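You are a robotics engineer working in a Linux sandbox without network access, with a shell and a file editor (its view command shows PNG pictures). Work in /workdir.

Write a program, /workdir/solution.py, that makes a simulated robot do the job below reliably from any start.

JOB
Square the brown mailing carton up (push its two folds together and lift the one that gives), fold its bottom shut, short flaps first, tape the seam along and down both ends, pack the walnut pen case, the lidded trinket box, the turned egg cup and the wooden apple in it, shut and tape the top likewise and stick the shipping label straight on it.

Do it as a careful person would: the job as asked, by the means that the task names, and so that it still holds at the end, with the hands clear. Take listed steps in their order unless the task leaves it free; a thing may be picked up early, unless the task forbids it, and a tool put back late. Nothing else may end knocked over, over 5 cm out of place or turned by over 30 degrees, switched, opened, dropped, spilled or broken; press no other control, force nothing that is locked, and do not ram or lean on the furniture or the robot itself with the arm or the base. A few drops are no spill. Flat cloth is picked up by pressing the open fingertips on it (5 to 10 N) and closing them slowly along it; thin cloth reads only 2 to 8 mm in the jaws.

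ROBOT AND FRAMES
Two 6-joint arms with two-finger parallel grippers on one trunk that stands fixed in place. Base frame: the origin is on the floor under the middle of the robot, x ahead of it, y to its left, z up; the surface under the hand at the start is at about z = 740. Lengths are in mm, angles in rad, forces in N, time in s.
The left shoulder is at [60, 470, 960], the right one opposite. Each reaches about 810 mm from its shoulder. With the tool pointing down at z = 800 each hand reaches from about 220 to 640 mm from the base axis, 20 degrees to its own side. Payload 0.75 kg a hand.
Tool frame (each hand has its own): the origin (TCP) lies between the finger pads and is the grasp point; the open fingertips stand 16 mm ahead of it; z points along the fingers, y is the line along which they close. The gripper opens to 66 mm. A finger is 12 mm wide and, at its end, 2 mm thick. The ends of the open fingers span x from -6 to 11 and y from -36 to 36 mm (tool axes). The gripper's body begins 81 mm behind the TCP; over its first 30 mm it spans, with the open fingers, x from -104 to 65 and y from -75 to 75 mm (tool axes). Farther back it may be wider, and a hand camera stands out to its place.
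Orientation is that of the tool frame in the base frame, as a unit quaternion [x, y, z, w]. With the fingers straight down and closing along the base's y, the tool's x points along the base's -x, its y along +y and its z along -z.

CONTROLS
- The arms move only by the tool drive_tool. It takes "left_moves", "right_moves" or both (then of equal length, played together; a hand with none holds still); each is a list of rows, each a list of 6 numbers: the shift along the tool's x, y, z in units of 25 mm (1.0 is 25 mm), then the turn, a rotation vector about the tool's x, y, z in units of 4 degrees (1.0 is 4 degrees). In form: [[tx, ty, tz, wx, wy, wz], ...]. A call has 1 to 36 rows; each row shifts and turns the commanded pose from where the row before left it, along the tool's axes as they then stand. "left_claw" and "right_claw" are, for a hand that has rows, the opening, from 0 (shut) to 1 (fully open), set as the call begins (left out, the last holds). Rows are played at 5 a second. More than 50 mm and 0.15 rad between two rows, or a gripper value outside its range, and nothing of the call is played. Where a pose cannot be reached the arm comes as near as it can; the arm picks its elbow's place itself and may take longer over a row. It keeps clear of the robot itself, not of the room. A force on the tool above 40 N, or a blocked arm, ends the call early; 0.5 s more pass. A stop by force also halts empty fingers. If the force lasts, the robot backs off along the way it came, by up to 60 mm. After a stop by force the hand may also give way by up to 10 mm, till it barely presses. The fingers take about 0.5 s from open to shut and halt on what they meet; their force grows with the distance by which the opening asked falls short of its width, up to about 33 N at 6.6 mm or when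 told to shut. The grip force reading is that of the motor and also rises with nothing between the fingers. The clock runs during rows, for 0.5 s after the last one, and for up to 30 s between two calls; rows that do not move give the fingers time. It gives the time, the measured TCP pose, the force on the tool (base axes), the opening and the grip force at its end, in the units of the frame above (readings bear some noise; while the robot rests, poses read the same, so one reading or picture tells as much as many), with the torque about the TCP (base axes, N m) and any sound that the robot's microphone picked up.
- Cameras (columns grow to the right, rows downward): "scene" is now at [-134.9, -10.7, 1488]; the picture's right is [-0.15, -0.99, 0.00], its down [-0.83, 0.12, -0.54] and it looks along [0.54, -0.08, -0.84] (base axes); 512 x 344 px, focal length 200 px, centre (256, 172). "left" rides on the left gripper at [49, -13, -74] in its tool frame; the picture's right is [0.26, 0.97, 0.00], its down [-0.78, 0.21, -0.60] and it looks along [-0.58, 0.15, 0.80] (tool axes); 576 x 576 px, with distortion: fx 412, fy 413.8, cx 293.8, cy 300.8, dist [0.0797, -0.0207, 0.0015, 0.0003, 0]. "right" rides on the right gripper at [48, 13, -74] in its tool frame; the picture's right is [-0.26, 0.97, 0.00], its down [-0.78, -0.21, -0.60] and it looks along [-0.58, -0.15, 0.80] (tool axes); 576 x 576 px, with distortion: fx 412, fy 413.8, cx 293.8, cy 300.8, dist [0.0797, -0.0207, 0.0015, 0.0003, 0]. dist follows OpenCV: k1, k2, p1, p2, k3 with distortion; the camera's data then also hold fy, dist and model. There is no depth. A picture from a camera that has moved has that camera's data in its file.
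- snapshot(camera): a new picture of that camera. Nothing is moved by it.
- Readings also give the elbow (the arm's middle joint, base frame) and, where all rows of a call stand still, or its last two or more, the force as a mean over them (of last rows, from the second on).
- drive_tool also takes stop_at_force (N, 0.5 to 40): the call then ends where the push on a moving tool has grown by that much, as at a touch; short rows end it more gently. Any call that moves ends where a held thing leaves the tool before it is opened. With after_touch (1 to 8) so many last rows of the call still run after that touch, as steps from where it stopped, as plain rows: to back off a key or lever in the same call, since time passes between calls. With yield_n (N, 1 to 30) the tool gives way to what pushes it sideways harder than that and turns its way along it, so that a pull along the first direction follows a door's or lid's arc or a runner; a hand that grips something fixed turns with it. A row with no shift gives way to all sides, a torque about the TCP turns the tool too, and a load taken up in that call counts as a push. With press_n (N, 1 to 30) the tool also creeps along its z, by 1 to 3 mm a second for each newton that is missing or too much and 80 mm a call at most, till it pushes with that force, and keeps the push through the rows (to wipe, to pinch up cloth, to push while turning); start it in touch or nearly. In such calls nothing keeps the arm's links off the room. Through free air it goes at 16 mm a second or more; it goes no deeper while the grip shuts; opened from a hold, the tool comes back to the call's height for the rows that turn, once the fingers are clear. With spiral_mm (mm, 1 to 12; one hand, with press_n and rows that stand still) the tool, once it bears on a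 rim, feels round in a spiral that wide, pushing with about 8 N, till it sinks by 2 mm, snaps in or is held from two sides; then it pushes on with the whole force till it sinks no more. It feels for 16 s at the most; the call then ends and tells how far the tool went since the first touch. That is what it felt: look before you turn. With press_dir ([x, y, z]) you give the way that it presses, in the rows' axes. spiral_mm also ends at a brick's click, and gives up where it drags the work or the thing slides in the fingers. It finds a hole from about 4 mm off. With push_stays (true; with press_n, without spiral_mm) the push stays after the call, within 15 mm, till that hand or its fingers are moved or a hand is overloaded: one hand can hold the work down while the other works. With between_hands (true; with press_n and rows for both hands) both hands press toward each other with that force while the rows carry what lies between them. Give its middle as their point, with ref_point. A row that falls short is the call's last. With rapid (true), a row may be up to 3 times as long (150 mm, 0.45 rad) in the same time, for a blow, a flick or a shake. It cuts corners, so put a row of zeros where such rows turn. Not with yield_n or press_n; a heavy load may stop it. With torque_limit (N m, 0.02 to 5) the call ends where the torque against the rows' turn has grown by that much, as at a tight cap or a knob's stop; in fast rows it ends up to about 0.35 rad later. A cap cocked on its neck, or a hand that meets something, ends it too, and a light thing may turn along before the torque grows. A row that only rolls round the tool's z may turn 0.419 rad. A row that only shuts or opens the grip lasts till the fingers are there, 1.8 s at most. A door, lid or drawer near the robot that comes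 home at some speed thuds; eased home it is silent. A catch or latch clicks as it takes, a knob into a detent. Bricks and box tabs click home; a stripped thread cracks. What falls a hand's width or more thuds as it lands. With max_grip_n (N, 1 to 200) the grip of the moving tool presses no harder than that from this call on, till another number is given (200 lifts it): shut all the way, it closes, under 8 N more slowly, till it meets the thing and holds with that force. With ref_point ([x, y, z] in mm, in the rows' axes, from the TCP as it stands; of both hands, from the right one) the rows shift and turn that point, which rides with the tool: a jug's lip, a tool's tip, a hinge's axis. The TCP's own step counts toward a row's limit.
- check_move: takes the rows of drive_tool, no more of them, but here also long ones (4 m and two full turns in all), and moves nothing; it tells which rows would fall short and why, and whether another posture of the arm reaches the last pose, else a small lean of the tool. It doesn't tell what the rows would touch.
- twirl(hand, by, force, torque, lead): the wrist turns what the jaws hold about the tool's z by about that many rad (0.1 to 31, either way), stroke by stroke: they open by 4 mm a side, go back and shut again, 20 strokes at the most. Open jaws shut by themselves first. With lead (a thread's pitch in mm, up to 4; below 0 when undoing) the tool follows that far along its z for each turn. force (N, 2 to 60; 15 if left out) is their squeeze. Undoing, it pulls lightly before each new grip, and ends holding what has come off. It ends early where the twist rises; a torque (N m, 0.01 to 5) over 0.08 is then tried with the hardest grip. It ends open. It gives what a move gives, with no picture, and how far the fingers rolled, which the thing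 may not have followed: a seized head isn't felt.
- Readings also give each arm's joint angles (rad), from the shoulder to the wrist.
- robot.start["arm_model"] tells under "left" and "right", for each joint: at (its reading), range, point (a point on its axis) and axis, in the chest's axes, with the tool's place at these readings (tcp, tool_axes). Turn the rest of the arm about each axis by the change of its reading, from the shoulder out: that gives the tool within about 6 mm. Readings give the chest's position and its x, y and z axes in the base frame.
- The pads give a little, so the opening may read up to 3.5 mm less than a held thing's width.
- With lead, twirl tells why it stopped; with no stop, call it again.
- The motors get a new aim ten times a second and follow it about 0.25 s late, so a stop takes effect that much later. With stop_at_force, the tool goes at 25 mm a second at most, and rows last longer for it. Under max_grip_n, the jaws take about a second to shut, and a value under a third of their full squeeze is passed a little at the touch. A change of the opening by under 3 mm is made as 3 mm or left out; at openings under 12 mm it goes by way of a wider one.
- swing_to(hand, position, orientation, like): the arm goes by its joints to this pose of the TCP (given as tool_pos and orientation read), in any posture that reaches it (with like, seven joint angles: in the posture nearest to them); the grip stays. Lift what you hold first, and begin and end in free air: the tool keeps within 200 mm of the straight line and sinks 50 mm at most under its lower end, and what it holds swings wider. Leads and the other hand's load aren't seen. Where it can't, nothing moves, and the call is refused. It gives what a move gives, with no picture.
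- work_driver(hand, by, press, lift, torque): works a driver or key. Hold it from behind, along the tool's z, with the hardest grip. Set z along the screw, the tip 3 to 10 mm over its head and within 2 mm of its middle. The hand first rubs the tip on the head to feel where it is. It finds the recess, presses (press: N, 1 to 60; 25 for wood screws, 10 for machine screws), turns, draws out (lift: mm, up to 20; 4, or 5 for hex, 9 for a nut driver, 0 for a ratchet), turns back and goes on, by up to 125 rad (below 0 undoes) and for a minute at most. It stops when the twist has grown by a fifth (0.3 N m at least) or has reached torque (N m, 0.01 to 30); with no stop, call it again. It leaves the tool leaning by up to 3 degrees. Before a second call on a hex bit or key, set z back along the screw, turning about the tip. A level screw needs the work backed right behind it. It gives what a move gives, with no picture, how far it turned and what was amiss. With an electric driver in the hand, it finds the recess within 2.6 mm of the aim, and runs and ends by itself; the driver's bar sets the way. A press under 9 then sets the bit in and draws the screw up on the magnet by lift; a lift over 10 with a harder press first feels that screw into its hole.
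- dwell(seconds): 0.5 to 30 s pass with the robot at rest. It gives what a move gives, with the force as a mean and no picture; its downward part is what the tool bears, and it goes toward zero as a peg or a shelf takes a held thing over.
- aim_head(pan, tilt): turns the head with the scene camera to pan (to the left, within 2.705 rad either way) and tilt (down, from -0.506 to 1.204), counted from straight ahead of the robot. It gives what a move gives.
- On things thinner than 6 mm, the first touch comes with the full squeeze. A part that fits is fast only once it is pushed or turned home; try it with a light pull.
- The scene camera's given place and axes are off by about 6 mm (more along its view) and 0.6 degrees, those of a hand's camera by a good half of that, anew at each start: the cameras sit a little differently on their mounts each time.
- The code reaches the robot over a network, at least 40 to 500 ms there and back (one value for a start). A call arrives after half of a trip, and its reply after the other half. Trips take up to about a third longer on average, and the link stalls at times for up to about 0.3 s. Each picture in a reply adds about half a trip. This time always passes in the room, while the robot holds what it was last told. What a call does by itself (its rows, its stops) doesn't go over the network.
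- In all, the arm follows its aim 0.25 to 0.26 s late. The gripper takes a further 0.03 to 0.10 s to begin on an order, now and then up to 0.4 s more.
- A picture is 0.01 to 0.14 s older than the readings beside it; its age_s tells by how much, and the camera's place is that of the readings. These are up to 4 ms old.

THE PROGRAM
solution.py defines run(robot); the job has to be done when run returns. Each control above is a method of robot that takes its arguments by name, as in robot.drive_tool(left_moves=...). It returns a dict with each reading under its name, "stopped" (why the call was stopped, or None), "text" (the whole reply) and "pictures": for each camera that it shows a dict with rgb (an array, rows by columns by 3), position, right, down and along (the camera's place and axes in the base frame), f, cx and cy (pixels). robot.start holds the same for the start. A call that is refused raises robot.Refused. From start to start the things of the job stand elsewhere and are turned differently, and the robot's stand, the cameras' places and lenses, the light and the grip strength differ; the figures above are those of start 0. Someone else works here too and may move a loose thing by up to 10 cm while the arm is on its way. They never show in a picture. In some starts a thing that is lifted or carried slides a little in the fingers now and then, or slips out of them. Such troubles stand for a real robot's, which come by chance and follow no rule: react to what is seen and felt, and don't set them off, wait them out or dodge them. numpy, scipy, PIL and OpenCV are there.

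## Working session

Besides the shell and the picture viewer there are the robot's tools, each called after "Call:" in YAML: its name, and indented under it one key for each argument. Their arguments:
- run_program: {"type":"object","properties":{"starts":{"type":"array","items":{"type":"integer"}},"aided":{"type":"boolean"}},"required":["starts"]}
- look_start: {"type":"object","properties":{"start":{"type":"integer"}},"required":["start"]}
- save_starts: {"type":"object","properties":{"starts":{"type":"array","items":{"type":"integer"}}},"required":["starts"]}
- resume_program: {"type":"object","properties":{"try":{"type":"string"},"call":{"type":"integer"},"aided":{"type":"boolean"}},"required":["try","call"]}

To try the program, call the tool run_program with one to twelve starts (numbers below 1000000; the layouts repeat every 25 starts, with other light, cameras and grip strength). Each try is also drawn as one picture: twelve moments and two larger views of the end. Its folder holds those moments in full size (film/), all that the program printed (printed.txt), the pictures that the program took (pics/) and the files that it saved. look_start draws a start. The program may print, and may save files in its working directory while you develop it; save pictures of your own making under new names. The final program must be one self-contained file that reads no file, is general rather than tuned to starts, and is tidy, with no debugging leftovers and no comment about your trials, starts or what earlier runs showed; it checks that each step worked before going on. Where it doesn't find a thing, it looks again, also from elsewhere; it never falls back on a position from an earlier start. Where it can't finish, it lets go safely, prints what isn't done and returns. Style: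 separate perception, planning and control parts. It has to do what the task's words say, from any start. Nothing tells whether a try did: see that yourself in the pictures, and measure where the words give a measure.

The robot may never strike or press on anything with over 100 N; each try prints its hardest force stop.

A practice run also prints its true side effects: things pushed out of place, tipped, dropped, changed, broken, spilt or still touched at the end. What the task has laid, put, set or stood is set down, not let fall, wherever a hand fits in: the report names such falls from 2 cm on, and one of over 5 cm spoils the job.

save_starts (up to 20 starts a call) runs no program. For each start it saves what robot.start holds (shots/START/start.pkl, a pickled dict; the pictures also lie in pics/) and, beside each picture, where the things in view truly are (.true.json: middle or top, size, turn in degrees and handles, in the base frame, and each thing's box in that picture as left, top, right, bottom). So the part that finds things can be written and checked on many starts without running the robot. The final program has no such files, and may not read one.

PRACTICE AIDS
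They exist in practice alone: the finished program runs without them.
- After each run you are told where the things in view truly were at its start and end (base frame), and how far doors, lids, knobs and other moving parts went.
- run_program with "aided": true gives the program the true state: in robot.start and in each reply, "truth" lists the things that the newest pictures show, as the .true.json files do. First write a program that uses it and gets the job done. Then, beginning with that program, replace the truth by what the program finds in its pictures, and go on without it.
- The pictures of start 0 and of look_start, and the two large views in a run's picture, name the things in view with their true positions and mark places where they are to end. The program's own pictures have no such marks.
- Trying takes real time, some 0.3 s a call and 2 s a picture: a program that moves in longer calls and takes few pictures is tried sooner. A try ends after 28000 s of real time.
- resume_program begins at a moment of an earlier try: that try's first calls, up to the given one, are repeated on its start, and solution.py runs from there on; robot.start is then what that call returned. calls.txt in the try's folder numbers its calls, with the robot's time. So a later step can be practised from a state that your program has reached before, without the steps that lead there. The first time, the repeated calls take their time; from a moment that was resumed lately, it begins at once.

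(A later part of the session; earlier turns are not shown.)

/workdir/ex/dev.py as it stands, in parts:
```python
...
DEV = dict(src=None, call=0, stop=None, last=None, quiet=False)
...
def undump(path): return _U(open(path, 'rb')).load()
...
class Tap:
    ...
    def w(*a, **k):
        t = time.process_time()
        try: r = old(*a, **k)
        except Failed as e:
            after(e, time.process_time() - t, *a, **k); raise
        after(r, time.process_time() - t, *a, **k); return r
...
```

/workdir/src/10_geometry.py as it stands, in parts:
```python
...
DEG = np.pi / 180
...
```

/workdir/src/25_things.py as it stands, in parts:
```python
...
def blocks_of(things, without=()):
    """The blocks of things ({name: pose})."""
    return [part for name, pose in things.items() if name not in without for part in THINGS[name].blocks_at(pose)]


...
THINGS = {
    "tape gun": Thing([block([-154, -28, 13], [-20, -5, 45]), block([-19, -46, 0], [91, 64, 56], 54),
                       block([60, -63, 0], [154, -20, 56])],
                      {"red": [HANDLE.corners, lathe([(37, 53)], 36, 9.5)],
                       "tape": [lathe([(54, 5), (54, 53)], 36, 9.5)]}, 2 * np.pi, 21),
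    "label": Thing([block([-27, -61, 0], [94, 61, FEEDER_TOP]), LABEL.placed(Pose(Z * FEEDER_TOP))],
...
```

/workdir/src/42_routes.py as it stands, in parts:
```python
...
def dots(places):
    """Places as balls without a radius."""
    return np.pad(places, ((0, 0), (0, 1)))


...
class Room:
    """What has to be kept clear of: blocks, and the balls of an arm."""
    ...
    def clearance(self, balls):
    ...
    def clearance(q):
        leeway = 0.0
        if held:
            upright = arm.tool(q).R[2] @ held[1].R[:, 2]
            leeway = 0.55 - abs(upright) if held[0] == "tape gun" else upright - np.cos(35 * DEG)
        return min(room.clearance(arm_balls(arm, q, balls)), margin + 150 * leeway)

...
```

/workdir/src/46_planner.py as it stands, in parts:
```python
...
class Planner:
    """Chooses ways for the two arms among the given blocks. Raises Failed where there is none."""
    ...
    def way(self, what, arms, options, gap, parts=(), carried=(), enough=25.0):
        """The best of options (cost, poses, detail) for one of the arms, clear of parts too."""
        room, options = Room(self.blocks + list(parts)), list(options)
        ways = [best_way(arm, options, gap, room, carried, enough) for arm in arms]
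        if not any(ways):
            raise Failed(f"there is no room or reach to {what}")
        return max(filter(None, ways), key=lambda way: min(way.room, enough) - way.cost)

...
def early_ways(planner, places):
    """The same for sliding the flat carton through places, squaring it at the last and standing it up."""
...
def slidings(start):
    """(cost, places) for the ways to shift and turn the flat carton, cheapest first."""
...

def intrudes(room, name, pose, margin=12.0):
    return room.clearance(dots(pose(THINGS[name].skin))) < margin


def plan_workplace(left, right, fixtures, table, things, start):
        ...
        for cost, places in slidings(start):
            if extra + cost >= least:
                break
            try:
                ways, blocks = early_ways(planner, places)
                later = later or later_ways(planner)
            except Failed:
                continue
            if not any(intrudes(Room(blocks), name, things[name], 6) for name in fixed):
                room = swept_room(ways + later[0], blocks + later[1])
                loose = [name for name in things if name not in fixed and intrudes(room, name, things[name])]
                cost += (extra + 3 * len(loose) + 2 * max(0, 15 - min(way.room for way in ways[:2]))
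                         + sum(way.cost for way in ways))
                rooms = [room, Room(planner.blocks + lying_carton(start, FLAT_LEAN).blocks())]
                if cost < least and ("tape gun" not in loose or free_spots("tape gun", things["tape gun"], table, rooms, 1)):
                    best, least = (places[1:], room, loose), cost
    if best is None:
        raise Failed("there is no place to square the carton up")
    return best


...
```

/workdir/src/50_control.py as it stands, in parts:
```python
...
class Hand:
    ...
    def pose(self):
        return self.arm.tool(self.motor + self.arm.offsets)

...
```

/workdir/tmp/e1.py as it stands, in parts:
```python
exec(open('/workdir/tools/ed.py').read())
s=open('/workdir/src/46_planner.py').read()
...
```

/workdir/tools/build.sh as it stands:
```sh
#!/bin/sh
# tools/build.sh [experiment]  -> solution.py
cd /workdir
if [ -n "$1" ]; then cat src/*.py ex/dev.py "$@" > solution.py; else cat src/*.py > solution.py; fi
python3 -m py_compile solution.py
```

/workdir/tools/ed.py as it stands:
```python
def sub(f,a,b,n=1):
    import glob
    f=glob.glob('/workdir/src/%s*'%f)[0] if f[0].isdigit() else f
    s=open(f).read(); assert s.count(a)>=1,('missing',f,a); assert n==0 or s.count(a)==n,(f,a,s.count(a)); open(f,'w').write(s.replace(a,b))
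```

```bash
cd /workdir && cat src/66_taping.py; cat tools/mockall.sh; cat tools/go.sh
```

```text
# ======================================================================================
# The job: tape and label
# ======================================================================================


class TapeRun:
    """One strip of tape, laid by the right hand with the gun while the left presses on the flaps.
    A stage of it is the roller's x and z in the carton's frame, and the rise of the gun's handle.
    The gun is heard to rip for every few centimetres that stick, and to snap where the tape parts."""

    OUT, TOP = END + ROLLER_RADIUS, LID + ROLLER_RADIUS

    def __init__(self, cell):
        self.cell, self.body, self.hand = cell, cell.body, cell.right
        cell.begin(cell.planner().taping(cell.carton))
        self.carton = cell.track()
        cell.has_slid(self.hand, 3)
        grip = self.hand.held[1].inverse()
        if np.linalg.norm(grip(FINGERTIP * Z) - GUN_GRIP(FINGERTIP * Z)) > 10 or grip.apart(GUN_GRIP)[1] > 20 * DEG:
            raise Failed("the tape gun has slid in the fingers")
        self.way = cell.planner().taping(self.carton, grip)
        self.far_rise, self.near_rise, self.grip = self.way.detail
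        self.ahead, self.across = -self.carton.pose.R[:, 0], self.carton.pose.R[:, 1]
        self.hand.point = self.hand.held[1](ROLLER)
        self.offset = np.zeros(3)    # what the roller's place reads more than it is felt to be
        self.snug = self.hand.gap

    @property
    def give(self):
        """How far the roller has yielded, the handle prying the fingers open as it twists."""
        hand, tool = self.hand, self.hand.pose
        lever, weight = tool.R @ hand.point, np.cross(tool.R @ hand.load[1], -hand.load[0] * Z)
        sense = np.sign((weight - np.cross(lever, hand.push)) @ tool.R[:, 2])
        twist = sense * 5 * DEG * np.clip(hand.gap - self.snug, 0, 4)
        return twist * np.cross(tool.R[:, 2], lever) @ self.carton.pose.R

    @property
    def roller(self):
        return self.carton.pose.inverse()(self.hand.pose(self.hand.point)) + self.give - self.offset

    def feel(self, at):
        """Notes that the wall on which the roller is pressed puts it at that x."""
        self.offset[0] = np.clip(self.offset[0] + self.roller[0] - at, -16, 16)

    def roll(self, stages, press=None):
        """Goes through stages, pressing the roller on with press. Returns what was heard."""
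        mark = len(self.body.sounds)
        way = np.zeros(3) if press is None else unit(press) @ self.carton.pose.R
        for x, z, rise in stages:
            self.snug = min(self.snug, self.hand.gap)
            x, _, z = np.array([x, 0, z]) + self.offset - self.give * (1 - np.abs(way))
            self.hand.lean_in(12, 12, press)
            self.body.move({self.hand: roller_pose(self.carton, x, z, rise) @ self.grip}, 60, rows=2)
        return self.body.sounds[mark:]

    def ease(self, stage):
        """Goes to a stage with no push but what it takes to stay over the seam."""
        push = self.hand.push @ self.across * self.across
        pose = roller_pose(self.carton, stage[0] + self.offset[0], *stage[1:]) @ self.grip
        self.body.move({self.hand: pose}, 50, rows=2, pushes={self.hand: push})

    def up_far_wall(self):
        out, rise, left = self.OUT, self.far_rise, self.cell.left
        self.body.press({left: left.push * [1, 1, 0] - 16 * Z}, 2)
        for force in (6, 8, 10):
            self.roll([(out + 10, 8, rise - 15), (out + 6, 6, rise), (out + 4, 4, rise)])
            self.roll([(out, 4, rise)], 0.6 * force * self.ahead)
            self.feel(out)
            self.roll([(out, 4, rise)], force * self.ahead)
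            self.feel(out)
            if "rip" in self.roll([(out, z, rise) for z in (8, 19, 30)], force * self.ahead):
                return
            self.ease((out + 12, 25, rise))
        raise Failed("the tape doesn't catch")

    def over_far_edge(self):
        """Lifts the roller over the ends of the long flaps, on which it would hook."""
        out, top, rise = self.OUT, self.TOP, min(self.far_rise - 5, 142)
        self.roll([(out, 38, rise), (out, 45, rise)], 5.5 * self.ahead)
        self.roll([(out, 46, 128)], 1.5 * self.ahead)
        self.feel(out)
        for x in (92, 82):
            self.ease((out + 3, top + 14, 112))
            self.roll([(out - 8, top + 14, 104), (x, top + 13, 96), (x, top + 9, 92)])
            self.roll([(x, top, 90)], -4 * Z)
            self.roll([(x - 4, top, 90)], -8 * Z)
            if self.roller[0] < 100 and self.roller[2] > top - 8:
                return
        raise Failed("the roller doesn't get over the edge")

    def along_seam(self):
        body, left, force = self.body, self.cell.left, 7.5
        body.move({left: left.aim.shifted(30 * Z)}, 40, pushes={left: 0 * Z})
        aside = self.cell.planner().holding_aside(self.carton)
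        self.cell.begin(aside)
        body.move({left: aside[1]}, 40)
        body.press({left: -18 * Z}, 4)
        self.roll([(85, self.TOP, 70), (82, self.TOP, 55), (68, self.TOP, 55)], -force * Z)
        for x in range(38, -91, -32):
            force += 1.5 * ("rip" not in self.roll([(x, self.TOP, 55)], -force * Z))
            if force > 11 or self.roller[0] > x + 20:
                raise Failed("the roller doesn't run along the seam")

    def over_near_edge(self):
        """Rolls on till the roller is felt to drop, and presses it on below the edge. Returns the
        force that makes the tape stick there."""
        out, rise, level = self.OUT, self.near_rise, self.roller[2]
        for x in range(-100, -150, -7):
            self.roll([(x, self.TOP - 1, 44)], -5.5 * Z)
            if x < -105 and self.roller[2] < level - 7:
                break
        self.offset[0] = min(x + self.offset[0] + out - 6, 0)
        self.ease((-out - 4, 40, rise))
        self.roll([(-out - 3, 37, rise)])
        self.roll([(-out, 36, rise)], -2.5 * self.ahead)
        for force in (4.8, 4.8, 6.3, 8):
            self.feel(-out)
            if "rip" in self.roll([(-out, 33, rise)], -force * self.ahead):
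                break
        return force

    def down_near_wall(self, force):
        """Rolls down and tilts the blade into the tape."""
        out, rise = self.OUT, self.near_rise
        self.feel(-out)
        self.roll([(-out, z, rise) for z in (25, 17, 9, 3)], -force * self.ahead)
        cut = any(self.roll([(-out, z, angle)], -force * self.ahead).endswith("snap")
                  for z, force in ((5, 3.5), (16, 5), (28, 6)) for angle in (40, 48, 55, 62, 68))
        self.body.move({self.hand: self.way[-1]}, 30, pushes={self.hand: 0 * Z})
        if not cut:
            raise Failed("the blade doesn't cut the tape")

    def lay(self):
        """Lays the strip. False if it has parted on the way."""
        body, left = self.body, self.cell.left
        self.up_far_wall()
        body.sounds = ""
        self.over_far_edge()
        self.along_seam()
        force = self.over_near_edge()
        whole = "snap" not in body.sounds
        self.down_near_wall(force)
        self.hand.point = np.zeros(3)
        body.move({self.hand: self.way[-1].shifted(60 * Z)}, 50)
        body.press({left: 0 * Z}, 2)
        body.move({left: left.retreat(90)})
        return whole


def check_tape(cell):
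    """Looks at the seam from both ends. Glare may hide the tape on top from one of them."""
    cell.park()
    carton, seam, ends = cell.track(), [], []
    for end, hand in ((-1, cell.left), (1, cell.right)):
        outward, across = end * carton.pose.R[:, 0], carton.pose.R[:, 1]
        directions = [outward + up * Z + side * across for up in (1.0, 1.5) for side in (0, -0.4, 0.4)]
        view = cell.look_at([hand], carton.pose([end * (END - 15), 0, LID]), 280, directions) or cell.eyes.view()
        cell.park(hand)
        seam.append(taped_share(view, carton, [[x, 0, LID] for x in range(-95, 100, 10)]))
        ends.append(taped_share(view, carton, [[end * END, 0, z] for z in range(16, 44, 5)]))
    if min(max(seam), *ends) < 0.7:
        raise Failed("the tape isn't on all of the seam")


def stick_label(cell):
    """Takes the label off its feeder, lays it along the seam and presses it on."""
    body = cell.body
    cell.park()
    cell.track()
    cell.seek(["label"])
    hand, (take, lay, press) = cell.approach(
        "label", lambda: cell.planner(["label"]).labelling(cell.things["label"], cell.carton))
    body.settle(hand)
    body.move({hand: take[1]}, 40)
    body.settle(hand)
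    body.claw(0, hand)
    body.move({hand: take[2]}, 20)
    body.move({hand: take[3]}, 40)
    cell.go(hand, lay.start)
    body.settle(hand)
    body.move({hand: lay[1:-1]}, 20)
    body.settle(hand)

    presser, goal = cell.begin(press), lay.detail
    for x in (38, 10, -15, -40):
        spot = press[1].shifted(goal.R @ [x - 38, 0, 0])
        body.move({presser: spot.shifted(24 * Z)}, 60)
        body.move({presser: spot.shifted(2 * Z)}, 30)
        body.bear_down(presser, 5)
        if x == 38:
            body.claw(lay.gap, hand)
            body.move({hand: hand.aim.shifted(goal.R @ [-25, 0, 2])}, 15)
            body.move({hand: hand.retreat(70)})
            cell.park(hand)
        body.move({presser: spot.shifted(24 * Z)}, 30, pushes={presser: 0 * Z})
    body.move({presser: presser.retreat(80)})
    cell.park()


#!/bin/sh
cd /workdir; export OMP_NUM_THREADS=1 OPENBLAS_NUM_THREADS=1; tools/build.sh
python3 tools/mock.py $(seq 0 2 24) > tmp/mock_a.txt 2>&1 & python3 tools/mock.py $(seq 1 2 23) > tmp/mock_b.txt 2>&1; wait
cat tmp/mock_a.txt tmp/mock_b.txt | grep -v 'as is 0 \[\]' | tr '\n' '~' | sed 's/~LAYOUT/\nL/g; s/~ */; /g; s/workplace//g; s/trinket box/tri/g; s/egg cup/egg/g; s/pen case/pen/g' | cut -c1-${1:-260}
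#!/bin/sh
# tools/go.sh "python for DEV" : builds solution.py with the harness
cd /workdir; cat src/*.py ex/dev.py > solution.py; echo "DEV.update($1)" >> solution.py; [ -n "$2" ] && cat $2 >> solution.py; python3 -m py_compile solution.py
```

```bash
cd /workdir && cat tools/rp.py; cat ex/dev.py; ls tmp/*.py | head -50; cat tools/ed.py
```

```text
"""offline replay: exec this, then replay(run, call[, frm]) -> JOB, VIEWS{n: view}, STATE{n: (things, carton)}. old=True uses the run's own code"""
import glob,os,sys,copy
os.makedirs('/workdir/tmp/rp',exist_ok=True); os.chdir('/workdir/tmp/rp'); sys.path.append('/workdir/tools'); from mont import mont
SRC=os.environ.get('OLD')
exec(compile(open(glob.glob('/workdir/runs/%03d_*/solution.py'%int(SRC.split('_')[0]))[0]).read().split('\nDEV.update')[0] if SRC else ''.join(open(f).read() for f in sorted(glob.glob('/workdir/src/*.py'))+['/workdir/ex/dev.py']),'/workdir/solution.py','exec'))
VIEWS,STATE={},{}
def _v(r,t,e,*a): VIEWS[TAP.n]=r; STATE[TAP.n]=(dict(JOB.cell.things),copy.deepcopy(JOB.cell.carton),dict(TAP.T)) if 'JOB' in globals() else None
wrap_(Eyes,'view',_v)
class Dead:
    class Refused(Exception): pass
    def __getattr__(s,k): raise Ended
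def replay(src,call,frm=None):
    DEV.update(tries=9,src=src,call=call,frm=call if frm is None else frm); run(Dead())
def draw(view,solids=(),col=(0,255,0),im=None,hidden=True,crop=None,z=None):
    z=z or (1 if view.hand else 3)
    if im is None:
        im=(255*(view.rgb[...,::-1]/255.)**.7).astype(np.uint8).copy()
        if hidden: im[view.hidden>0,2]=np.minimum(im[view.hidden>0,2].astype(int)+40,255)
        im=cv2.resize(im,None,fx=z,fy=z,interpolation=cv2.INTER_CUBIC)
    for s in solids:
        if np.min((s-view.pose.p)@view.pose.R[:,2])>20: cv2.polylines(im,[cv2.convexHull((((view.project(thickened(s))+.5)*z-.5)*8).astype(np.int32))],True,col,1,cv2.LINE_AA,3)
    return im
def around(im,view,p,r,z=None):
    z=z or (1 if view.hand else 3); u,v=(view.project(p)*z).astype(int); im=cv2.copyMakeBorder(im,r,r,r,r,0); return im[v:v+2*r,u:u+2*r]
def out(ims,cols=3,scale=1): mont(ims,'/workdir/tmp/m.png',cols,scale)


# ---------------------------------------------------------------- development harness
import pickle, os, sys, json, time, glob, traceback
np.set_printoptions(precision=1, suppress=True, linewidth=220)
DEV = dict(src=None, call=0, stop=None, last=None, quiet=False)
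class _P(pickle.Pickler):
    def persistent_id(s, o):
        if isinstance(o, Tap): return 'TAP'
        return o.__name__ if isinstance(o, type) and globals().get(o.__name__) is o else None
class _U(pickle.Unpickler):
    def persistent_load(s, n): return globals()[n]
def dump(o, path):
    with open(path, 'wb') as f: _P(f).dump(o)
def undump(path): return _U(open(path, 'rb')).load()
def rundir(k):
    a, _, b = str(k).partition('_'); return glob.glob('/workdir/runs/%03d_start%s' % (int(a), b or '*'))[0]
def chain(k):
    """[(folder, first own call, last call used)] from the oldest on"""
    out, upto = [], 10 ** 9
    while k is not None:
        d = rundir(k); m = json.load(open(d + '/parent.json')); out.insert(0, (d, m['call'], upto)); k, upto = m['src'], min(upto, m['call'])
    return out
def records(k):
    R = {}
    for d, a, b in chain(k):
        with open(d + '/rec.pkl', 'rb') as f:
            while True:
                try: r = pickle.load(f)
                except Exception: break
                if r[0] <= b: R[r[0]] = r[1:]
    return R
def packed(rep):
    rep = dict(rep)
    if rep.get('pictures'): rep['pictures'] = {k: dict(p, rgb=cv2.imencode('.png', np.asarray(p['rgb']), [cv2.IMWRITE_PNG_COMPRESSION, 1])[1]) for k, p in rep['pictures'].items()}
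    return rep
def unpacked(rep):
    rep = dict(rep)
    if rep.get('pictures'): rep['pictures'] = {k: dict(p, rgb=cv2.imdecode(p['rgb'], 1)) for k, p in rep['pictures'].items()}
    return rep
class Ended(BaseException): pass
LOGF = None
def log(*a):
    global LOGF
    if DEV['quiet']: return
    LOGF = LOGF or open('log.txt', 'w')
    print(TAP.n, *a, file=LOGF, flush=True)
class Tap:
    def __init__(s, robot, rec):
        s.r, s.rec, s.n, s.T, s.t, s.W = robot, rec, 0, {}, 0, Pose(); s.Refused = robot.Refused
        s.start = unpacked(rec[0][2]) if rec else robot.start; s.f = open('rec.pkl', 'wb'); s.note(s.start); s.warned = 0
        if not rec: pickle.dump((0, 'start', {}, packed(s.start)), s.f)
    def note(s, rep):
        s.t = rep.get('time', s.t)
        for t in rep.get('truth') or []: s.T[t['name'].replace('brown mailing carton', 'c').strip()] = dict(t, n=s.n)
    def __getattr__(s, k):
        if k.startswith('__'): raise AttributeError(k)
        def f(**a):
            if s.n < DEV['call']:
                s.n += 1; name, args, rep = s.rec[s.n]
                same = name == k and set(args) == set(a) and all(np.shape(a[x]) == np.shape(args[x]) and (isinstance(a[x], str) or np.allclose(a[x], args[x], atol=.02)) for x in a)
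                if not same:
                    print('REPLAY DIVERGES at', s.n, name, k); raise Ended
                if isinstance(rep, str): raise s.Refused(rep)
                rep = unpacked(rep)
            else:
                if DEV['stop'] and s.n >= DEV['stop']: raise Ended
                try: rep = getattr(s.r, k)(**a)
                except s.Refused as e:
                    s.n += DEV.get('refused_counts', 1); log('REFUSED', k, e); pickle.dump((s.n, k, a, str(e)), s.f); raise
                s.n += 1; pickle.dump((s.n, k, a, packed(rep)), s.f); s.f.flush()
            s.note(rep)
            if rep.get('stopped'): log('STOP', rep['stopped'])
            elif k != 'snapshot':
                for l in rep.get('text', '').split('\n'):
                    if l and 'joints allow' not in l and not l.startswith(('time', 'left_', 'right_', 'chest', 'head pan')): log('TEXT', l[:160])
            else: log('snap', a['camera'], angles())
            return rep
        return f
def angles():
    return ' '.join('%s=%.0f' % (''.join(w[0] for w in k.split()[1:]), t['now']) for k, t in sorted(TAP.T.items()) if 'now' in t and k[:2] == 'c ' and t['n'] == TAP.n)
def where():
    f, out = sys._getframe(2), []
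    while f and len(out) < 2:
        if f.f_code.co_name not in ('follow', 'move', 'press', 'w', 'travel', 'go', 'alone', '<listcomp>', '<dictcomp>', '<genexpr>', '<lambda>'): out.append('%s:%d' % (f.f_code.co_name, f.f_lineno))
        f = f.f_back
    return '<'.join(out)
def wrap_(cls, name, after):
    old = getattr(cls, name) if cls else globals()[name]
    def w(*a, **k):
        t = time.process_time()
        try: r = old(*a, **k)
        except Failed as e:
            after(e, time.process_time() - t, *a, **k); raise
        after(r, time.process_time() - t, *a, **k); return r
    setattr(cls, name, w) if cls else globals().__setitem__(name, w)
def _follow(r, t, b, paths, *a, **k):
    log('t%.0f' % TAP.t, where(), *['| %s %s lag %s F %s push %s gap %.1f' % (h.name[0], h.pose(h.point), h.lag, np.round(h.force).astype(int), h.push, h.gap) for h in paths])
TRUE = {'tape gun': 'red tape gun', 'label': 'shipping label', 'trinket box': 'lidded trinket box', 'apple': 'wooden apple', 'pen case': 'walnut pen case', 'egg cup': 'turned egg cup'}
def _sight(r, t, c, name, view, *a, **k):
    T = TAP.T.get(TRUE[name]); P = c.things.get(name); e = ''
    if T and P and r is True:
        Q = TAP.W @ Pose(T['centre'], rz((T['yaw'] + 90 * (name == 'label')) * DEG)); s = THINGS[name].symmetry
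        e = 'err %s %.1f age %d' % ((P.p - Q.p)[:2], wrap(P.yaw - Q.yaw, s) / DEG if s else 0, TAP.n - T['n'])
    log('SIGHT', name, view.hand, r, P and P.p[:2], P and round(P.yaw / DEG), e, '%.1fs' % t)
def carton_error(c):
    mine = np.array([b.pose.p for b in c.blocks()[::3]]); e = []
    for k in ('c', 'c right wall', 'c back wall', 'c left wall'):
        T = TAP.T.get(k)
        if T and T['n'] >= TAP.n - 3:
            d = mine - TAP.W(T['centre']); e.append(d[np.linalg.norm(d, axis=1).argmin()])
    T = TAP.T.get('c')
    return 'err %s spread %.1f yaw %.1f' % (np.mean(e, 0), np.abs(e - np.mean(e, 0)).max(), wrap(c.pose.yaw - TAP.W.yaw - T['yaw'] * DEG, np.pi) / DEG) if e and T else ''
def _track(r, t, c, *h, **k):
    if isinstance(r, Failed): return log('TRACK FAILED', where())
    log('TRACK', where(), r.pose.p, 'yaw %.1f lean %.1f' % (r.pose.yaw / DEG, r.lean / DEG), np.round(r.flaps[0] / DEG), carton_error(r), '%.1fs' % t)
def _cal(r, t, c):
    if isinstance(r, Failed): return
    T = TAP.T.get('c')
    if T: TAP.W = c.carton.place @ on_table(*T['centre'][:2], T['yaw'] * DEG).inverse()
    log('CAL', c.carton.place.p, c.carton.pose.yaw / DEG, 'W', TAP.W([400, -150, 740]) - [400, -150, 740], TAP.W.yaw / DEG, c.eyes.head_error.p, c.table.tolist(), '%.1fs' % t)
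    for h in c.body.hands.values(): log('CAL', h.name, h.arm.errors[:6] / DEG, h.arm.errors[6:9])
wrap_(Body, 'follow', _follow); wrap_(Cell, 'sight', _sight); wrap_(Cell, 'track', _track); wrap_(Cell, 'calibrate', _cal)
wrap_(None, 'calibrate', lambda r, t, *a: log('CALMISS', np.round(r[1], 1).tolist()))
wrap_(None, 'plan_workplace', lambda r, t, *a: log('WORKPLACE', r if isinstance(r, Failed) else ([(p.p[:2], round(p.yaw / DEG)) for p in r[0]], r[2]), '%.1fs' % t))
wrap_(Planner, 'way', lambda r, t, p, what, *a, **k: where().count('ways:') or not what or log('WAY', what, r if isinstance(r, Failed) else 'room %.0f cost %.0f %s' % (r.room, r.cost, r.arm.name)))
wrap_(Planner, 'moving', lambda r, t, *a, **k: log('MOVING', r and [(w.arm.name, round(w.room), w.detail.p[:2], round(np.arccos(-w[1].R[2, 2]) / DEG)) for w in r], '%.1fs' % t))
wrap_(None, 'fit_held', lambda r, t, v, l, tool, held, *a: log('HELD', r and (r.p - held.p, turn_vector(r.R @ held.R.T) / DEG), '%.1fs' % t))
_print = print
def print(*a, **k):
    _print(*a, **k)
    if 'file' not in k and 'TAP' in globals():
        log('PRINT', *a)
        if sys.exc_info()[0]: log('  at', ' > '.join('%s:%d' % (f.name, f.lineno) for f in traceback.extract_tb(sys.exc_info()[2]) if f.name != 'w'))
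def run(robot):
    global TAP, JOB
    rec = records(DEV['src']) if DEV['src'] else None
    json.dump(dict(src=DEV['src'], call=DEV['call']), open('parent.json', 'w'))
    TAP = Tap(robot, rec); first = 0
    cks = sorted((int(f.split('_')[-1][:-4]), f) for d, a, b in (chain(DEV['src']) if rec else []) for f in glob.glob(d + '/ck_*.pkl') if a <= int(f.split('_')[-1][:-4]) <= min(b, DEV.get('frm', DEV['call'])))
    if cks:
        TAP.n = cks[-1][0]; what, JOB, TAP.T, TAP.W, TAP.t = undump(cks[-1][1]); first = [w for w, _ in JOB.steps()].index(what)
        new = Job(TAP)
        for get in (lambda j: j, lambda j: j.cell, lambda j: j.cell.body, lambda j: j.cell.left, lambda j: j.cell.right, lambda j: j.cell.eyes):
            for k, v in vars(get(new)).items(): vars(get(JOB)).setdefault(k, v)
    else: JOB = Job(TAP)
    steps = JOB.steps()
    try:
        for i in range(first, len(steps)):
            what, step = steps[i]
            if TAP.n >= DEV['call']: dump((what, JOB, TAP.T, TAP.W, TAP.t), 'ck_%02d_%04d.pkl' % (i, TAP.n))
            log('STEP', i, what, 't%.0f' % TAP.t)
            if not JOB.do(what, step):
                print('Not done from', what, 'call', TAP.n); return
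            if what == DEV['last']: break
    except Ended: pass
    print('ended at call', TAP.n)
_recover = Job.recover
def recover(job, *a):
    DEV['tries'] = DEV.get('tries', 0) - 1
    print('failed at call', TAP.n)
    if DEV['tries'] < 0: raise Ended
    return _recover(job, *a)
Job.recover = recover
tmp/32_old.py
tmp/a.py
tmp/b.py
tmp/body.py
tmp/c.py
tmp/cal2.py
tmp/d.py
tmp/e.py
tmp/e1.py
tmp/e2.py
tmp/e3.py
tmp/fing.py
tmp/g1.py
tmp/k.py
tmp/mm.py
tmp/p.py
tmp/p2.py
tmp/p3.py
tmp/r5.py
tmp/t.py
tmp/t1.py
tmp/t2.py
tmp/t3.py
tmp/t4.py
tmp/t5.py
tmp/t6.py
tmp/t7.py
tmp/v1.py
def sub(f,a,b,n=1):
    import glob
    f=glob.glob('/workdir/src/%s*'%f)[0] if f[0].isdigit() else f
    s=open(f).read(); assert s.count(a)>=1,('missing',f,a); assert n==0 or s.count(a)==n,(f,a,s.count(a)); open(f,'w').write(s.replace(a,b))
```

```bash
cd /workdir
cat > tmp/w7.py <<'E'
exec(open('/workdir/tools/rp.py').read())
class T: n=0
TAP=T(); DEV['quiet']=True
a=undump('/workdir/tmp/args7.pkl')
left,right,fixtures,table,things,start=a
print=_print
print(start.p,start.yaw/DEG,{k:(v.p[:2].round(),round(v.yaw/DEG)) for k,v in things.items()})
planner = Planner(left, right, fixtures + blocks_of({'label': things['label']}))
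for cost,places in slidings(start)[:400]:
    try: ways,blocks=early_ways(planner,places)
    except Failed as e:
        r=str(e); continue
    g=Room(blocks).clearance(dots(things['label'](THINGS['label'].skin)))
    print(round(cost,1),[(p.p[:2].round(),round(p.yaw/DEG)) for p in places[1:]],round(g,1),[round(w.room) for w in ways])
E
python3 tmp/w7.py | head -70; cat src/25_things.py | sed -n 1,170p
```

```text
[ 392.3 -214.6  740. ] -83.69051081452444 {'tape gun': (array([ 464., -601.]), 4), 'label': (array([545., -52.]), 7), 'pen case': (array([ 426., -725.]), 145), 'apple': (array([ 583., -496.]), 15), 'trinket box': (array([ 304., -574.]), 90), 'egg cup': (array([ 262., -629.]), 15)}
0.0 [] 2.6 [17, 60, 3]
7.5 [(array([ 402., -170.]), -84)] 2.7 [17, 59, 7, 60]
7.5 [(array([ 390., -200.]), -84)] 2.9 [17, 60, 2, 60]
7.5 [(array([ 402., -185.]), -84)] -1.0 [17, 60, 7, 60]
7.6 [(array([ 390., -185.]), -84)] 1.0 [17, 60, 2, 60]
7.6 [(array([ 402., -200.]), -84)] 2.5 [17, 60, 7, 60]
7.6 [(array([ 390., -215.]), -84)] 4.6 [17, 60, 2, 60]
7.7 [(array([ 390., -170.]), -84)] 1.4 [17, 60, 2, 60]
7.8 [(array([ 402., -215.]), -84)] 2.2 [17, 60, 7, 60]
7.8 [(array([ 414., -185.]), -84)] -1.1 [17, 59, 7, 60]
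7.9 [(array([ 414., -200.]), -84)] -0.0 [17, 60, 7, 60]
7.9 [(array([ 414., -170.]), -84)] -0.0 [17, 58, 7, 60]
8.1 [(array([ 402., -155.]), -84)] -1.2 [17, 58, 7, 60]
8.2 [(array([ 414., -215.]), -84)] 0.3 [17, 60, 7, 60]
8.2 [(array([ 390., -155.]), -84)] 0.1 [17, 58, 2, 60]
8.3 [(array([ 426., -185.]), -84)] -0.0 [17, 58, 7, 60]
8.4 [(array([ 426., -200.]), -84)] -1.2 [17, 60, 7, 60]
8.4 [(array([ 414., -155.]), -84)] -0.9 [17, 57, 7, 60]
8.5 [(array([ 426., -170.]), -84)] -0.0 [17, 57, 7, 60]
8.7 [(array([ 426., -215.]), -84)] -0.8 [17, 60, 7, 60]
8.9 [(array([ 426., -155.]), -84)] -0.0 [17, 56, 7, 60]
9.0 [(array([ 402., -140.]), -84)] 2.0 [17, 57, 7, 60]
9.0 [(array([ 390., -140.]), -84)] 1.1 [17, 57, 2, 60]
9.2 [(array([ 414., -140.]), -84)] -1.3 [17, 56, 7, 60]
9.5 [(array([ 426., -140.]), -84)] -1.2 [17, 56, 7, 60]
9.9 [(array([ 402., -125.]), -84)] -1.4 [17, 56, 7, 60]
9.9 [(array([ 390., -125.]), -84)] -1.3 [17, 56, 2, 60]
10.0 [(array([ 414., -125.]), -84)] -0.5 [17, 56, 7, 60]
10.3 [(array([ 426., -125.]), -84)] -0.0 [17, 56, 7, 60]
10.8 [(array([ 402., -110.]), -84)] -0.2 [17, 56, 7, 60]
10.8 [(array([ 390., -110.]), -84)] 0.5 [17, 56, 2, 60]
10.9 [(array([ 414., -110.]), -84)] -1.0 [17, 51, 7, 60]
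11.1 [(array([ 426., -110.]), -84)] -1.7 [17, 44, 7, 56]
# ======================================================================================
# Models of the things
# ======================================================================================

LONG, SHORT, HEIGHT, FLAP, CARD = 210.0, 140.0, 101.0, 71.0, 3.4
SQUARE = np.pi / 2


class Block:
    """A box-shaped solid: its middle's pose, its size and the radius of its upright edges."""

    def __init__(self, pose, size, rounding=0.0):
        self.pose, self.size, self.rounding = pose, np.array(size, float), rounding

    @property
    def corners(self):
        return box_corners(self.pose, self.size)

    @property
    def skin(self):
        """Points all round its sides."""
        half = self.size / 2
        angles = np.linspace(0, 2 * np.pi, 13)[:-1]
        core = np.array([[x, y] for x in np.linspace(-1, 1, 7) for y in np.linspace(-1, 1, 7)
                         if max(abs(x), abs(y)) == 1]) * (half[:2] - self.rounding)
        ring = self.rounding * np.column_stack([np.cos(angles), np.sin(angles)])
        rim = np.unique(np.round((core[:, None] + ring).reshape(-1, 2)), axis=0)
        return self.pose([[x, y, z] for x, y in rim for z in (-half[2], 0, half[2])])

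    def placed(self, pose):
        return Block(pose @ self.pose, self.size, self.rounding)


def block(low, high, rounding=0.0):
    low, high = np.array(low, float), np.array(high, float)
    return Block(Pose((low + high) / 2), high - low, rounding)


class Carton:
    """The carton. Its frame lies in the tube's middle, x along the long walls and z toward the
    end that is worked on. Walls 0 to 3 face -y, +x, +y and -x. lean is the short walls' angle
    to x; flaps holds the inward angles of the four flaps at the +z end, then at the other."""

    def __init__(self, pose, lean=SQUARE, flaps=None):
        self.pose, self.lean = pose, lean
        self.flaps = np.zeros((2, 4)) if flaps is None else np.array(flaps, float)

    def placed(self, pose):
        return Carton(pose, self.lean, self.flaps)

    def wall(self, k):
        """The middle of a wall's inner face: x along the wall, y into the carton."""
        middle = (X * LONG / 2 if k % 2 else -rz(self.lean)[:, 0] * SHORT / 2) * (1 if k < 2 else -1)
        return self.pose @ Pose(middle, rz((self.lean if k % 2 else 0) + np.pi * (k // 2)))

    def hinge(self, k, end=0):
        """The middle of a flap's crease: x along it, y into the carton, z out of the tube."""
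        return (self.wall(k) @ Pose(R=ry(np.pi * end))
                @ Pose([0, -CARD / 2, HEIGHT / 2 - 3.6 * (k % 2)]))

    def flap(self, k, end=0, angle=None):
        """As hinge, but with z along the flap."""
        return self.hinge(k, end) @ Pose(R=rx(-(self.flaps[end, k] if angle is None else angle)))

    def blocks(self, without=()):
        """The walls and flaps, without the given flaps of the end that is worked on."""
        parts = []
        for k, width in enumerate((LONG, SHORT) * 2):
            tall = HEIGHT / 2 - 3.6 * (k % 2)
            wall = block([-width / 2 - 1, -CARD, -tall], [width / 2 + 1, 0, tall])
            sheet = block([2.5 - width / 2, -CARD / 2, 0], [width / 2 - 2.5, CARD / 2, FLAP + 0.3])
            parts.append(wall.placed(self.wall(k)))
            parts += [sheet.placed(self.flap(k, end)) for end in (0, 1) if end or k not in without]
        return parts

    def boxes(self, without=()):
        return np.array([part.corners for part in self.blocks(without)])

    def resting(self):
        """The carton moved up or down onto the table."""
        low = self.boxes(without=range(4))[..., 2].min()
        return self.placed(self.pose.shifted(Z * (TABLE - low)))

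    def folded(self, degrees):
        """The carton with the flaps of the end that is worked on at these angles."""
        return Carton(self.pose, self.lean, [np.ones(4) * degrees * DEG, self.flaps[1]])

    @property
    def place(self):
        """Where a lying carton lies, as lying_carton takes it."""
        return on_table(*self.wall(0).p[:2], self.pose.yaw)

    def over(self):
        """The same carton, with the other end as the one that is worked on."""
        return Carton(self.pose @ Pose(R=rx(np.pi)), np.pi - self.lean, self.flaps[::-1, [2, 1, 0, 3]])


def lying_carton(place, lean):
    """The carton on its front wall, with the bottom as the end that is worked on. place lies
    under that wall's middle, with x from the left fold to the right one and y to the top."""
    middle = [np.cos(lean) * SHORT / 2, 0, np.sin(lean) * SHORT / 2 + CARD]
    return Carton(place @ Pose(middle, rx(np.pi / 2)), lean)


FLAT_LEAN = 2 * DEG
FLAT_BOXES = lying_carton(Pose(), FLAT_LEAN).boxes()
FLAT_MIDDLE = np.array([SHORT / 2, 0, 5])
LID, FLOOR, END = HEIGHT / 2 + CARD / 2, 1.5 * CARD - HEIGHT / 2, LONG / 2 + CARD    # of the shut carton


def lathe(profile, x=0.0, y=0.0):
    """Points on a round solid, from (radius, height) pairs."""
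    angles = np.arange(36) * np.pi / 18
    return np.array([[x + r * np.cos(a), y + r * np.sin(a), z] for r, z in profile for a in angles])


class Thing:
    """A loose thing, in a frame that lies on the table under its middle: the blocks that it
    fills, and what it looks like as {colour: convex solids}. symmetry is the least turn that
    leaves it the same (0 if round). It is gripped along its y, where it is width wide, at
    height hold and depth behind the fingertips."""

    def __init__(self, blocks, looks, symmetry=0.0, width=0.0, hold=0.0, depth=0.0):
        self.blocks, self.looks, self.symmetry = blocks, looks, symmetry
        self.width, self.hold, self.depth = width, hold, depth
        self.skin = np.concatenate([part.skin for part in blocks])

    def blocks_at(self, pose):
        return [part.placed(pose) for part in self.blocks]


def round_item(width, height, colour, profiles, hold, depth):
    return Thing([block([-width / 2, -width / 2, 0], [width / 2, width / 2, height], width / 2)],
                 {colour: [lathe(profile) for profile in profiles]}, 0.0, width, hold, depth)


def blocks_of(things, without=()):
    """The blocks of things ({name: pose})."""
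    return [part for name, pose in things.items() if name not in without for part in THINGS[name].blocks_at(pose)]


PEN_CASE = block([-72, -20, 0], [72, 20, 26])
LABEL, FEEDER_TOP = block([-50, -30, -0.2], [50, 30, 0]), 75.0
HANDLE = block([-153, -27, 15], [-24, -6, 43])
ROLLER, ROLLER_RADIUS = np.array([141.5, -50.7, 29.0]), 12.0
ROLL, ROLL_RADIUS = np.array([36, 9.5, 29.0]), 54.0
THINGS = {
    "tape gun": Thing([block([-154, -28, 13], [-20, -5, 45]), block([-19, -46, 0], [91, 64, 56], 54),
                       block([60, -63, 0], [154, -20, 56])],
                      {"red": [HANDLE.corners, lathe([(37, 53)], 36, 9.5)],
                       "tape": [lathe([(54, 5), (54, 53)], 36, 9.5)]}, 2 * np.pi, 21),
    "label": Thing([block([-27, -61, 0], [94, 61, FEEDER_TOP]), LABEL.placed(Pose(Z * FEEDER_TOP))],
                   {"white": [LABEL.corners + Z * FEEDER_TOP]}, 2 * np.pi),
    "trinket box": round_item(52, 43, "purple", [[(25, 0), (26, 27), (23, 34), (4, 43)]], 22, 9),
    "apple": round_item(54, 41, "orange", [[(13, 0), (23, 7), (27, 19), (24, 31), (15, 38)]], 19, 8),
    "pen case": Thing([PEN_CASE], {"walnut": [PEN_CASE.corners]}, np.pi, 40, 19, 8),
    "egg cup": round_item(44, 42, "pale", [[(19, 0), (19, 4), (8, 14)], [(8, 12), (18, 24), (22, 42)]], 39, 13)}
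ITEMS = ("pen case", "trinket box", "egg cup", "apple")
GUN = THINGS["tape gun"]

TABLE_TOP = block([-400, -1500, 600], [1500, 1500, TABLE])
STAND = [block([-400, -800, 770], [198, 800, 838]),      # what the robot keeps out of: its platform and shoulders
         *[block([60 - r, y - r, 826], [60 + r, y + r, top], 85) for y in (-470, 470) for r, top in ((115, 920), (85, 1000))]]
UNSEEN = block([0, -900, TABLE], [900, 900, 850])        # what things may fill till they are found


def backdrop(things):
    """The room behind the farthest of the things, where the board with the instructions leans."""
    front = max([600.0] + [part.corners[:, 0].max() for part in blocks_of(things)]) + 35
    return block([0, -900, 0], [400, 900, 330]).placed(Pose([front, 0, TABLE], ry(20 * DEG)))
```

```bash
cd /workdir && cat > tmp/e.py <<'E'
exec(open('/workdir/tools/ed.py').read())
sub('46','''def intrudes(room, name, pose, margin=12.0):
    return room.clearance(dots(pose(THINGS[name].skin))) < margin
''','''def distance_to(room, name, pose):
    return room.clearance(dots(pose(THINGS[name].skin)))


def intrudes(room, name, pose, margin=12.0):
    return distance_to(room, name, pose) < margin
''')
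sub('46','''            if not any(intrudes(Room(blocks), name, things[name], 6) for name in fixed):
''','''            gap = min(distance_to(Room(blocks), name, things[name]) for name in fixed)
            if gap > 0:
''')
sub('46','''                cost += (extra + 3 * len(loose) + 2 * max(0, 15 - min(way.room for way in ways[:2]))
                         + sum(way.cost for way in ways))
''','''                cost += (extra + 3 * len(loose) + 2 * max(0, 15 - min(way.room for way in ways[:2]))
                         + 3 * max(0, 7 - gap) + sum(way.cost for way in ways))
''')
E
python3 tmp/e.py && tools/mockall.sh 200
```

```text
LAYOUT 0;  [(428, -185, -87)] ['tri', 'apple', 'pen', 'egg'] 8s; OK calls 611 pics 115 t 1156 cpu 21
L 2;  [(420, -61, -96), (390, -140, -96)] ['apple', 'egg'] 6s; rake (17, 35, -25); rake (17, 35, -25); OK calls 634 pics 135 t 1182 cpu 25
L 4;  as is 0 ['tri', 'apple', 'egg'] 1s; rake (21, 35, -55); rake (21, 35, -55); OK calls 604 pics 116 t 1148 cpu 14
L 6;  as is 0 ['tri', 'apple', 'egg'] 1s; OK calls 620 pics 130 t 1166 cpu 17
L 8;  [(389, -164, -83), (390, -110, -83)] ['tri', 'apple', 'pen', 'egg'] 3s; OK calls 618 pics 118 t 1152 cpu 16
L 10;  [(390, -110, -80)] ['tri', 'apple'] 1s; OK calls 597 pics 118 t 1122 cpu 14
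L 12;  [(416, -96, -87)] ['apple', 'egg'] 1s; rake (23, 35, -40); rake (23, 35, -40); OK calls 634 pics 137 t 1201 cpu 18
L 14;  as is 0 ['apple', 'egg'] 1s; rake (29, 35, -40); rake (29, 35, -40); OK calls 610 pics 129 t 1155 cpu 16
L 16;  [(397, -251, -80)] ['tri', 'apple', 'pen', 'egg'] 3s; OK calls 605 pics 115 t 1139 cpu 17
L 18;  [(364, -152, -98), (378, -140, -98)] ['tri', 'apple', 'pen', 'egg'] 4s; OK calls 646 pics 132 t 1242 cpu 30
L 20;  as is 0 ['tri', 'apple', 'pen', 'egg'] 1s; OK calls 595 pics 112 t 1124 cpu 14
L 22;  [(390, -215, -89)] ['tape gun', 'tri', 'apple', 'pen', 'egg'] 9s; HIT right fixture -1 lay_gun:2230<put_aside:2297; HIT right fixture -5 lay_gun:2234<put_aside:2297; HIT right fixture 0 take_gu
L 24;  as is 0 ['tri', 'apple', 'egg'] 1s; HIT right label -7 move_item:2183<<genexpr>:2290; HIT right label -5 begin:1992<put_down:2189; OK calls 600 pics 120 t 1145 cpu 16
L 1;  [(409, -176, -87)] ['tri', 'apple', 'pen'] 5s; OK calls 635 pics 137 t 1212 cpu 26
L 3;  [(370, -106, -80), (390, -155, -80)] ['tape gun', 'apple', 'egg'] 11s; rake (16, 25, -25); rake (16, 25, -25); OK calls 633 pics 127 t 1189 cpu 29
L 5;  [(393, -197, -82)] ['tri', 'apple', 'pen'] 4s; OK calls 596 pics 114 t 1113 cpu 17
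L 7;  [(385, -261, -84), (390, -200, -84)] ['tri', 'apple', 'pen', 'egg'] 7s; OK calls 621 pics 118 t 1162 cpu 21
L 9;  [(390, -170, -95)] ['tri', 'apple', 'egg'] 4s; OK calls 607 pics 119 t 1146 cpu 19
L 11;  [(417, -290, -80), (402, -200, -80)] ['tri', 'apple', 'pen', 'egg'] 7s; OK calls 619 pics 118 t 1163 cpu 22
L 13;  [(402, -140, -94)] ['tri', 'apple', 'egg'] 3s; rake (6, 52, -55); rake (6, 52, -55); OK calls 625 pics 128 t 1188 cpu 20
L 15;  [(382, -118, -90)] ['tri', 'apple', 'egg'] 3s; OK calls 605 pics 123 t 1124 cpu 18
L 17;  as is 0 ['tri', 'apple', 'pen'] 1s; OK calls 583 pics 111 t 1090 cpu 14
L 19;  [(414, -200, -82)] ['tri', 'egg'] 1s; rake (24, 45, -25); rake (24, 45, -25); OK calls 647 pics 137 t 1223 cpu 21
L 21;  as is 0 ['tri', 'apple', 'egg'] 1s; rake (20, 35, -25); rake (20, 35, -25); OK calls 608 pics 121 t 1152 cpu 15
L 23;  [(392, -139, -91), (402, -110, -91)] ['apple', 'pen', 'egg'] 4s; OK calls 603 pics 117 t 1117 cpu 16; 
```

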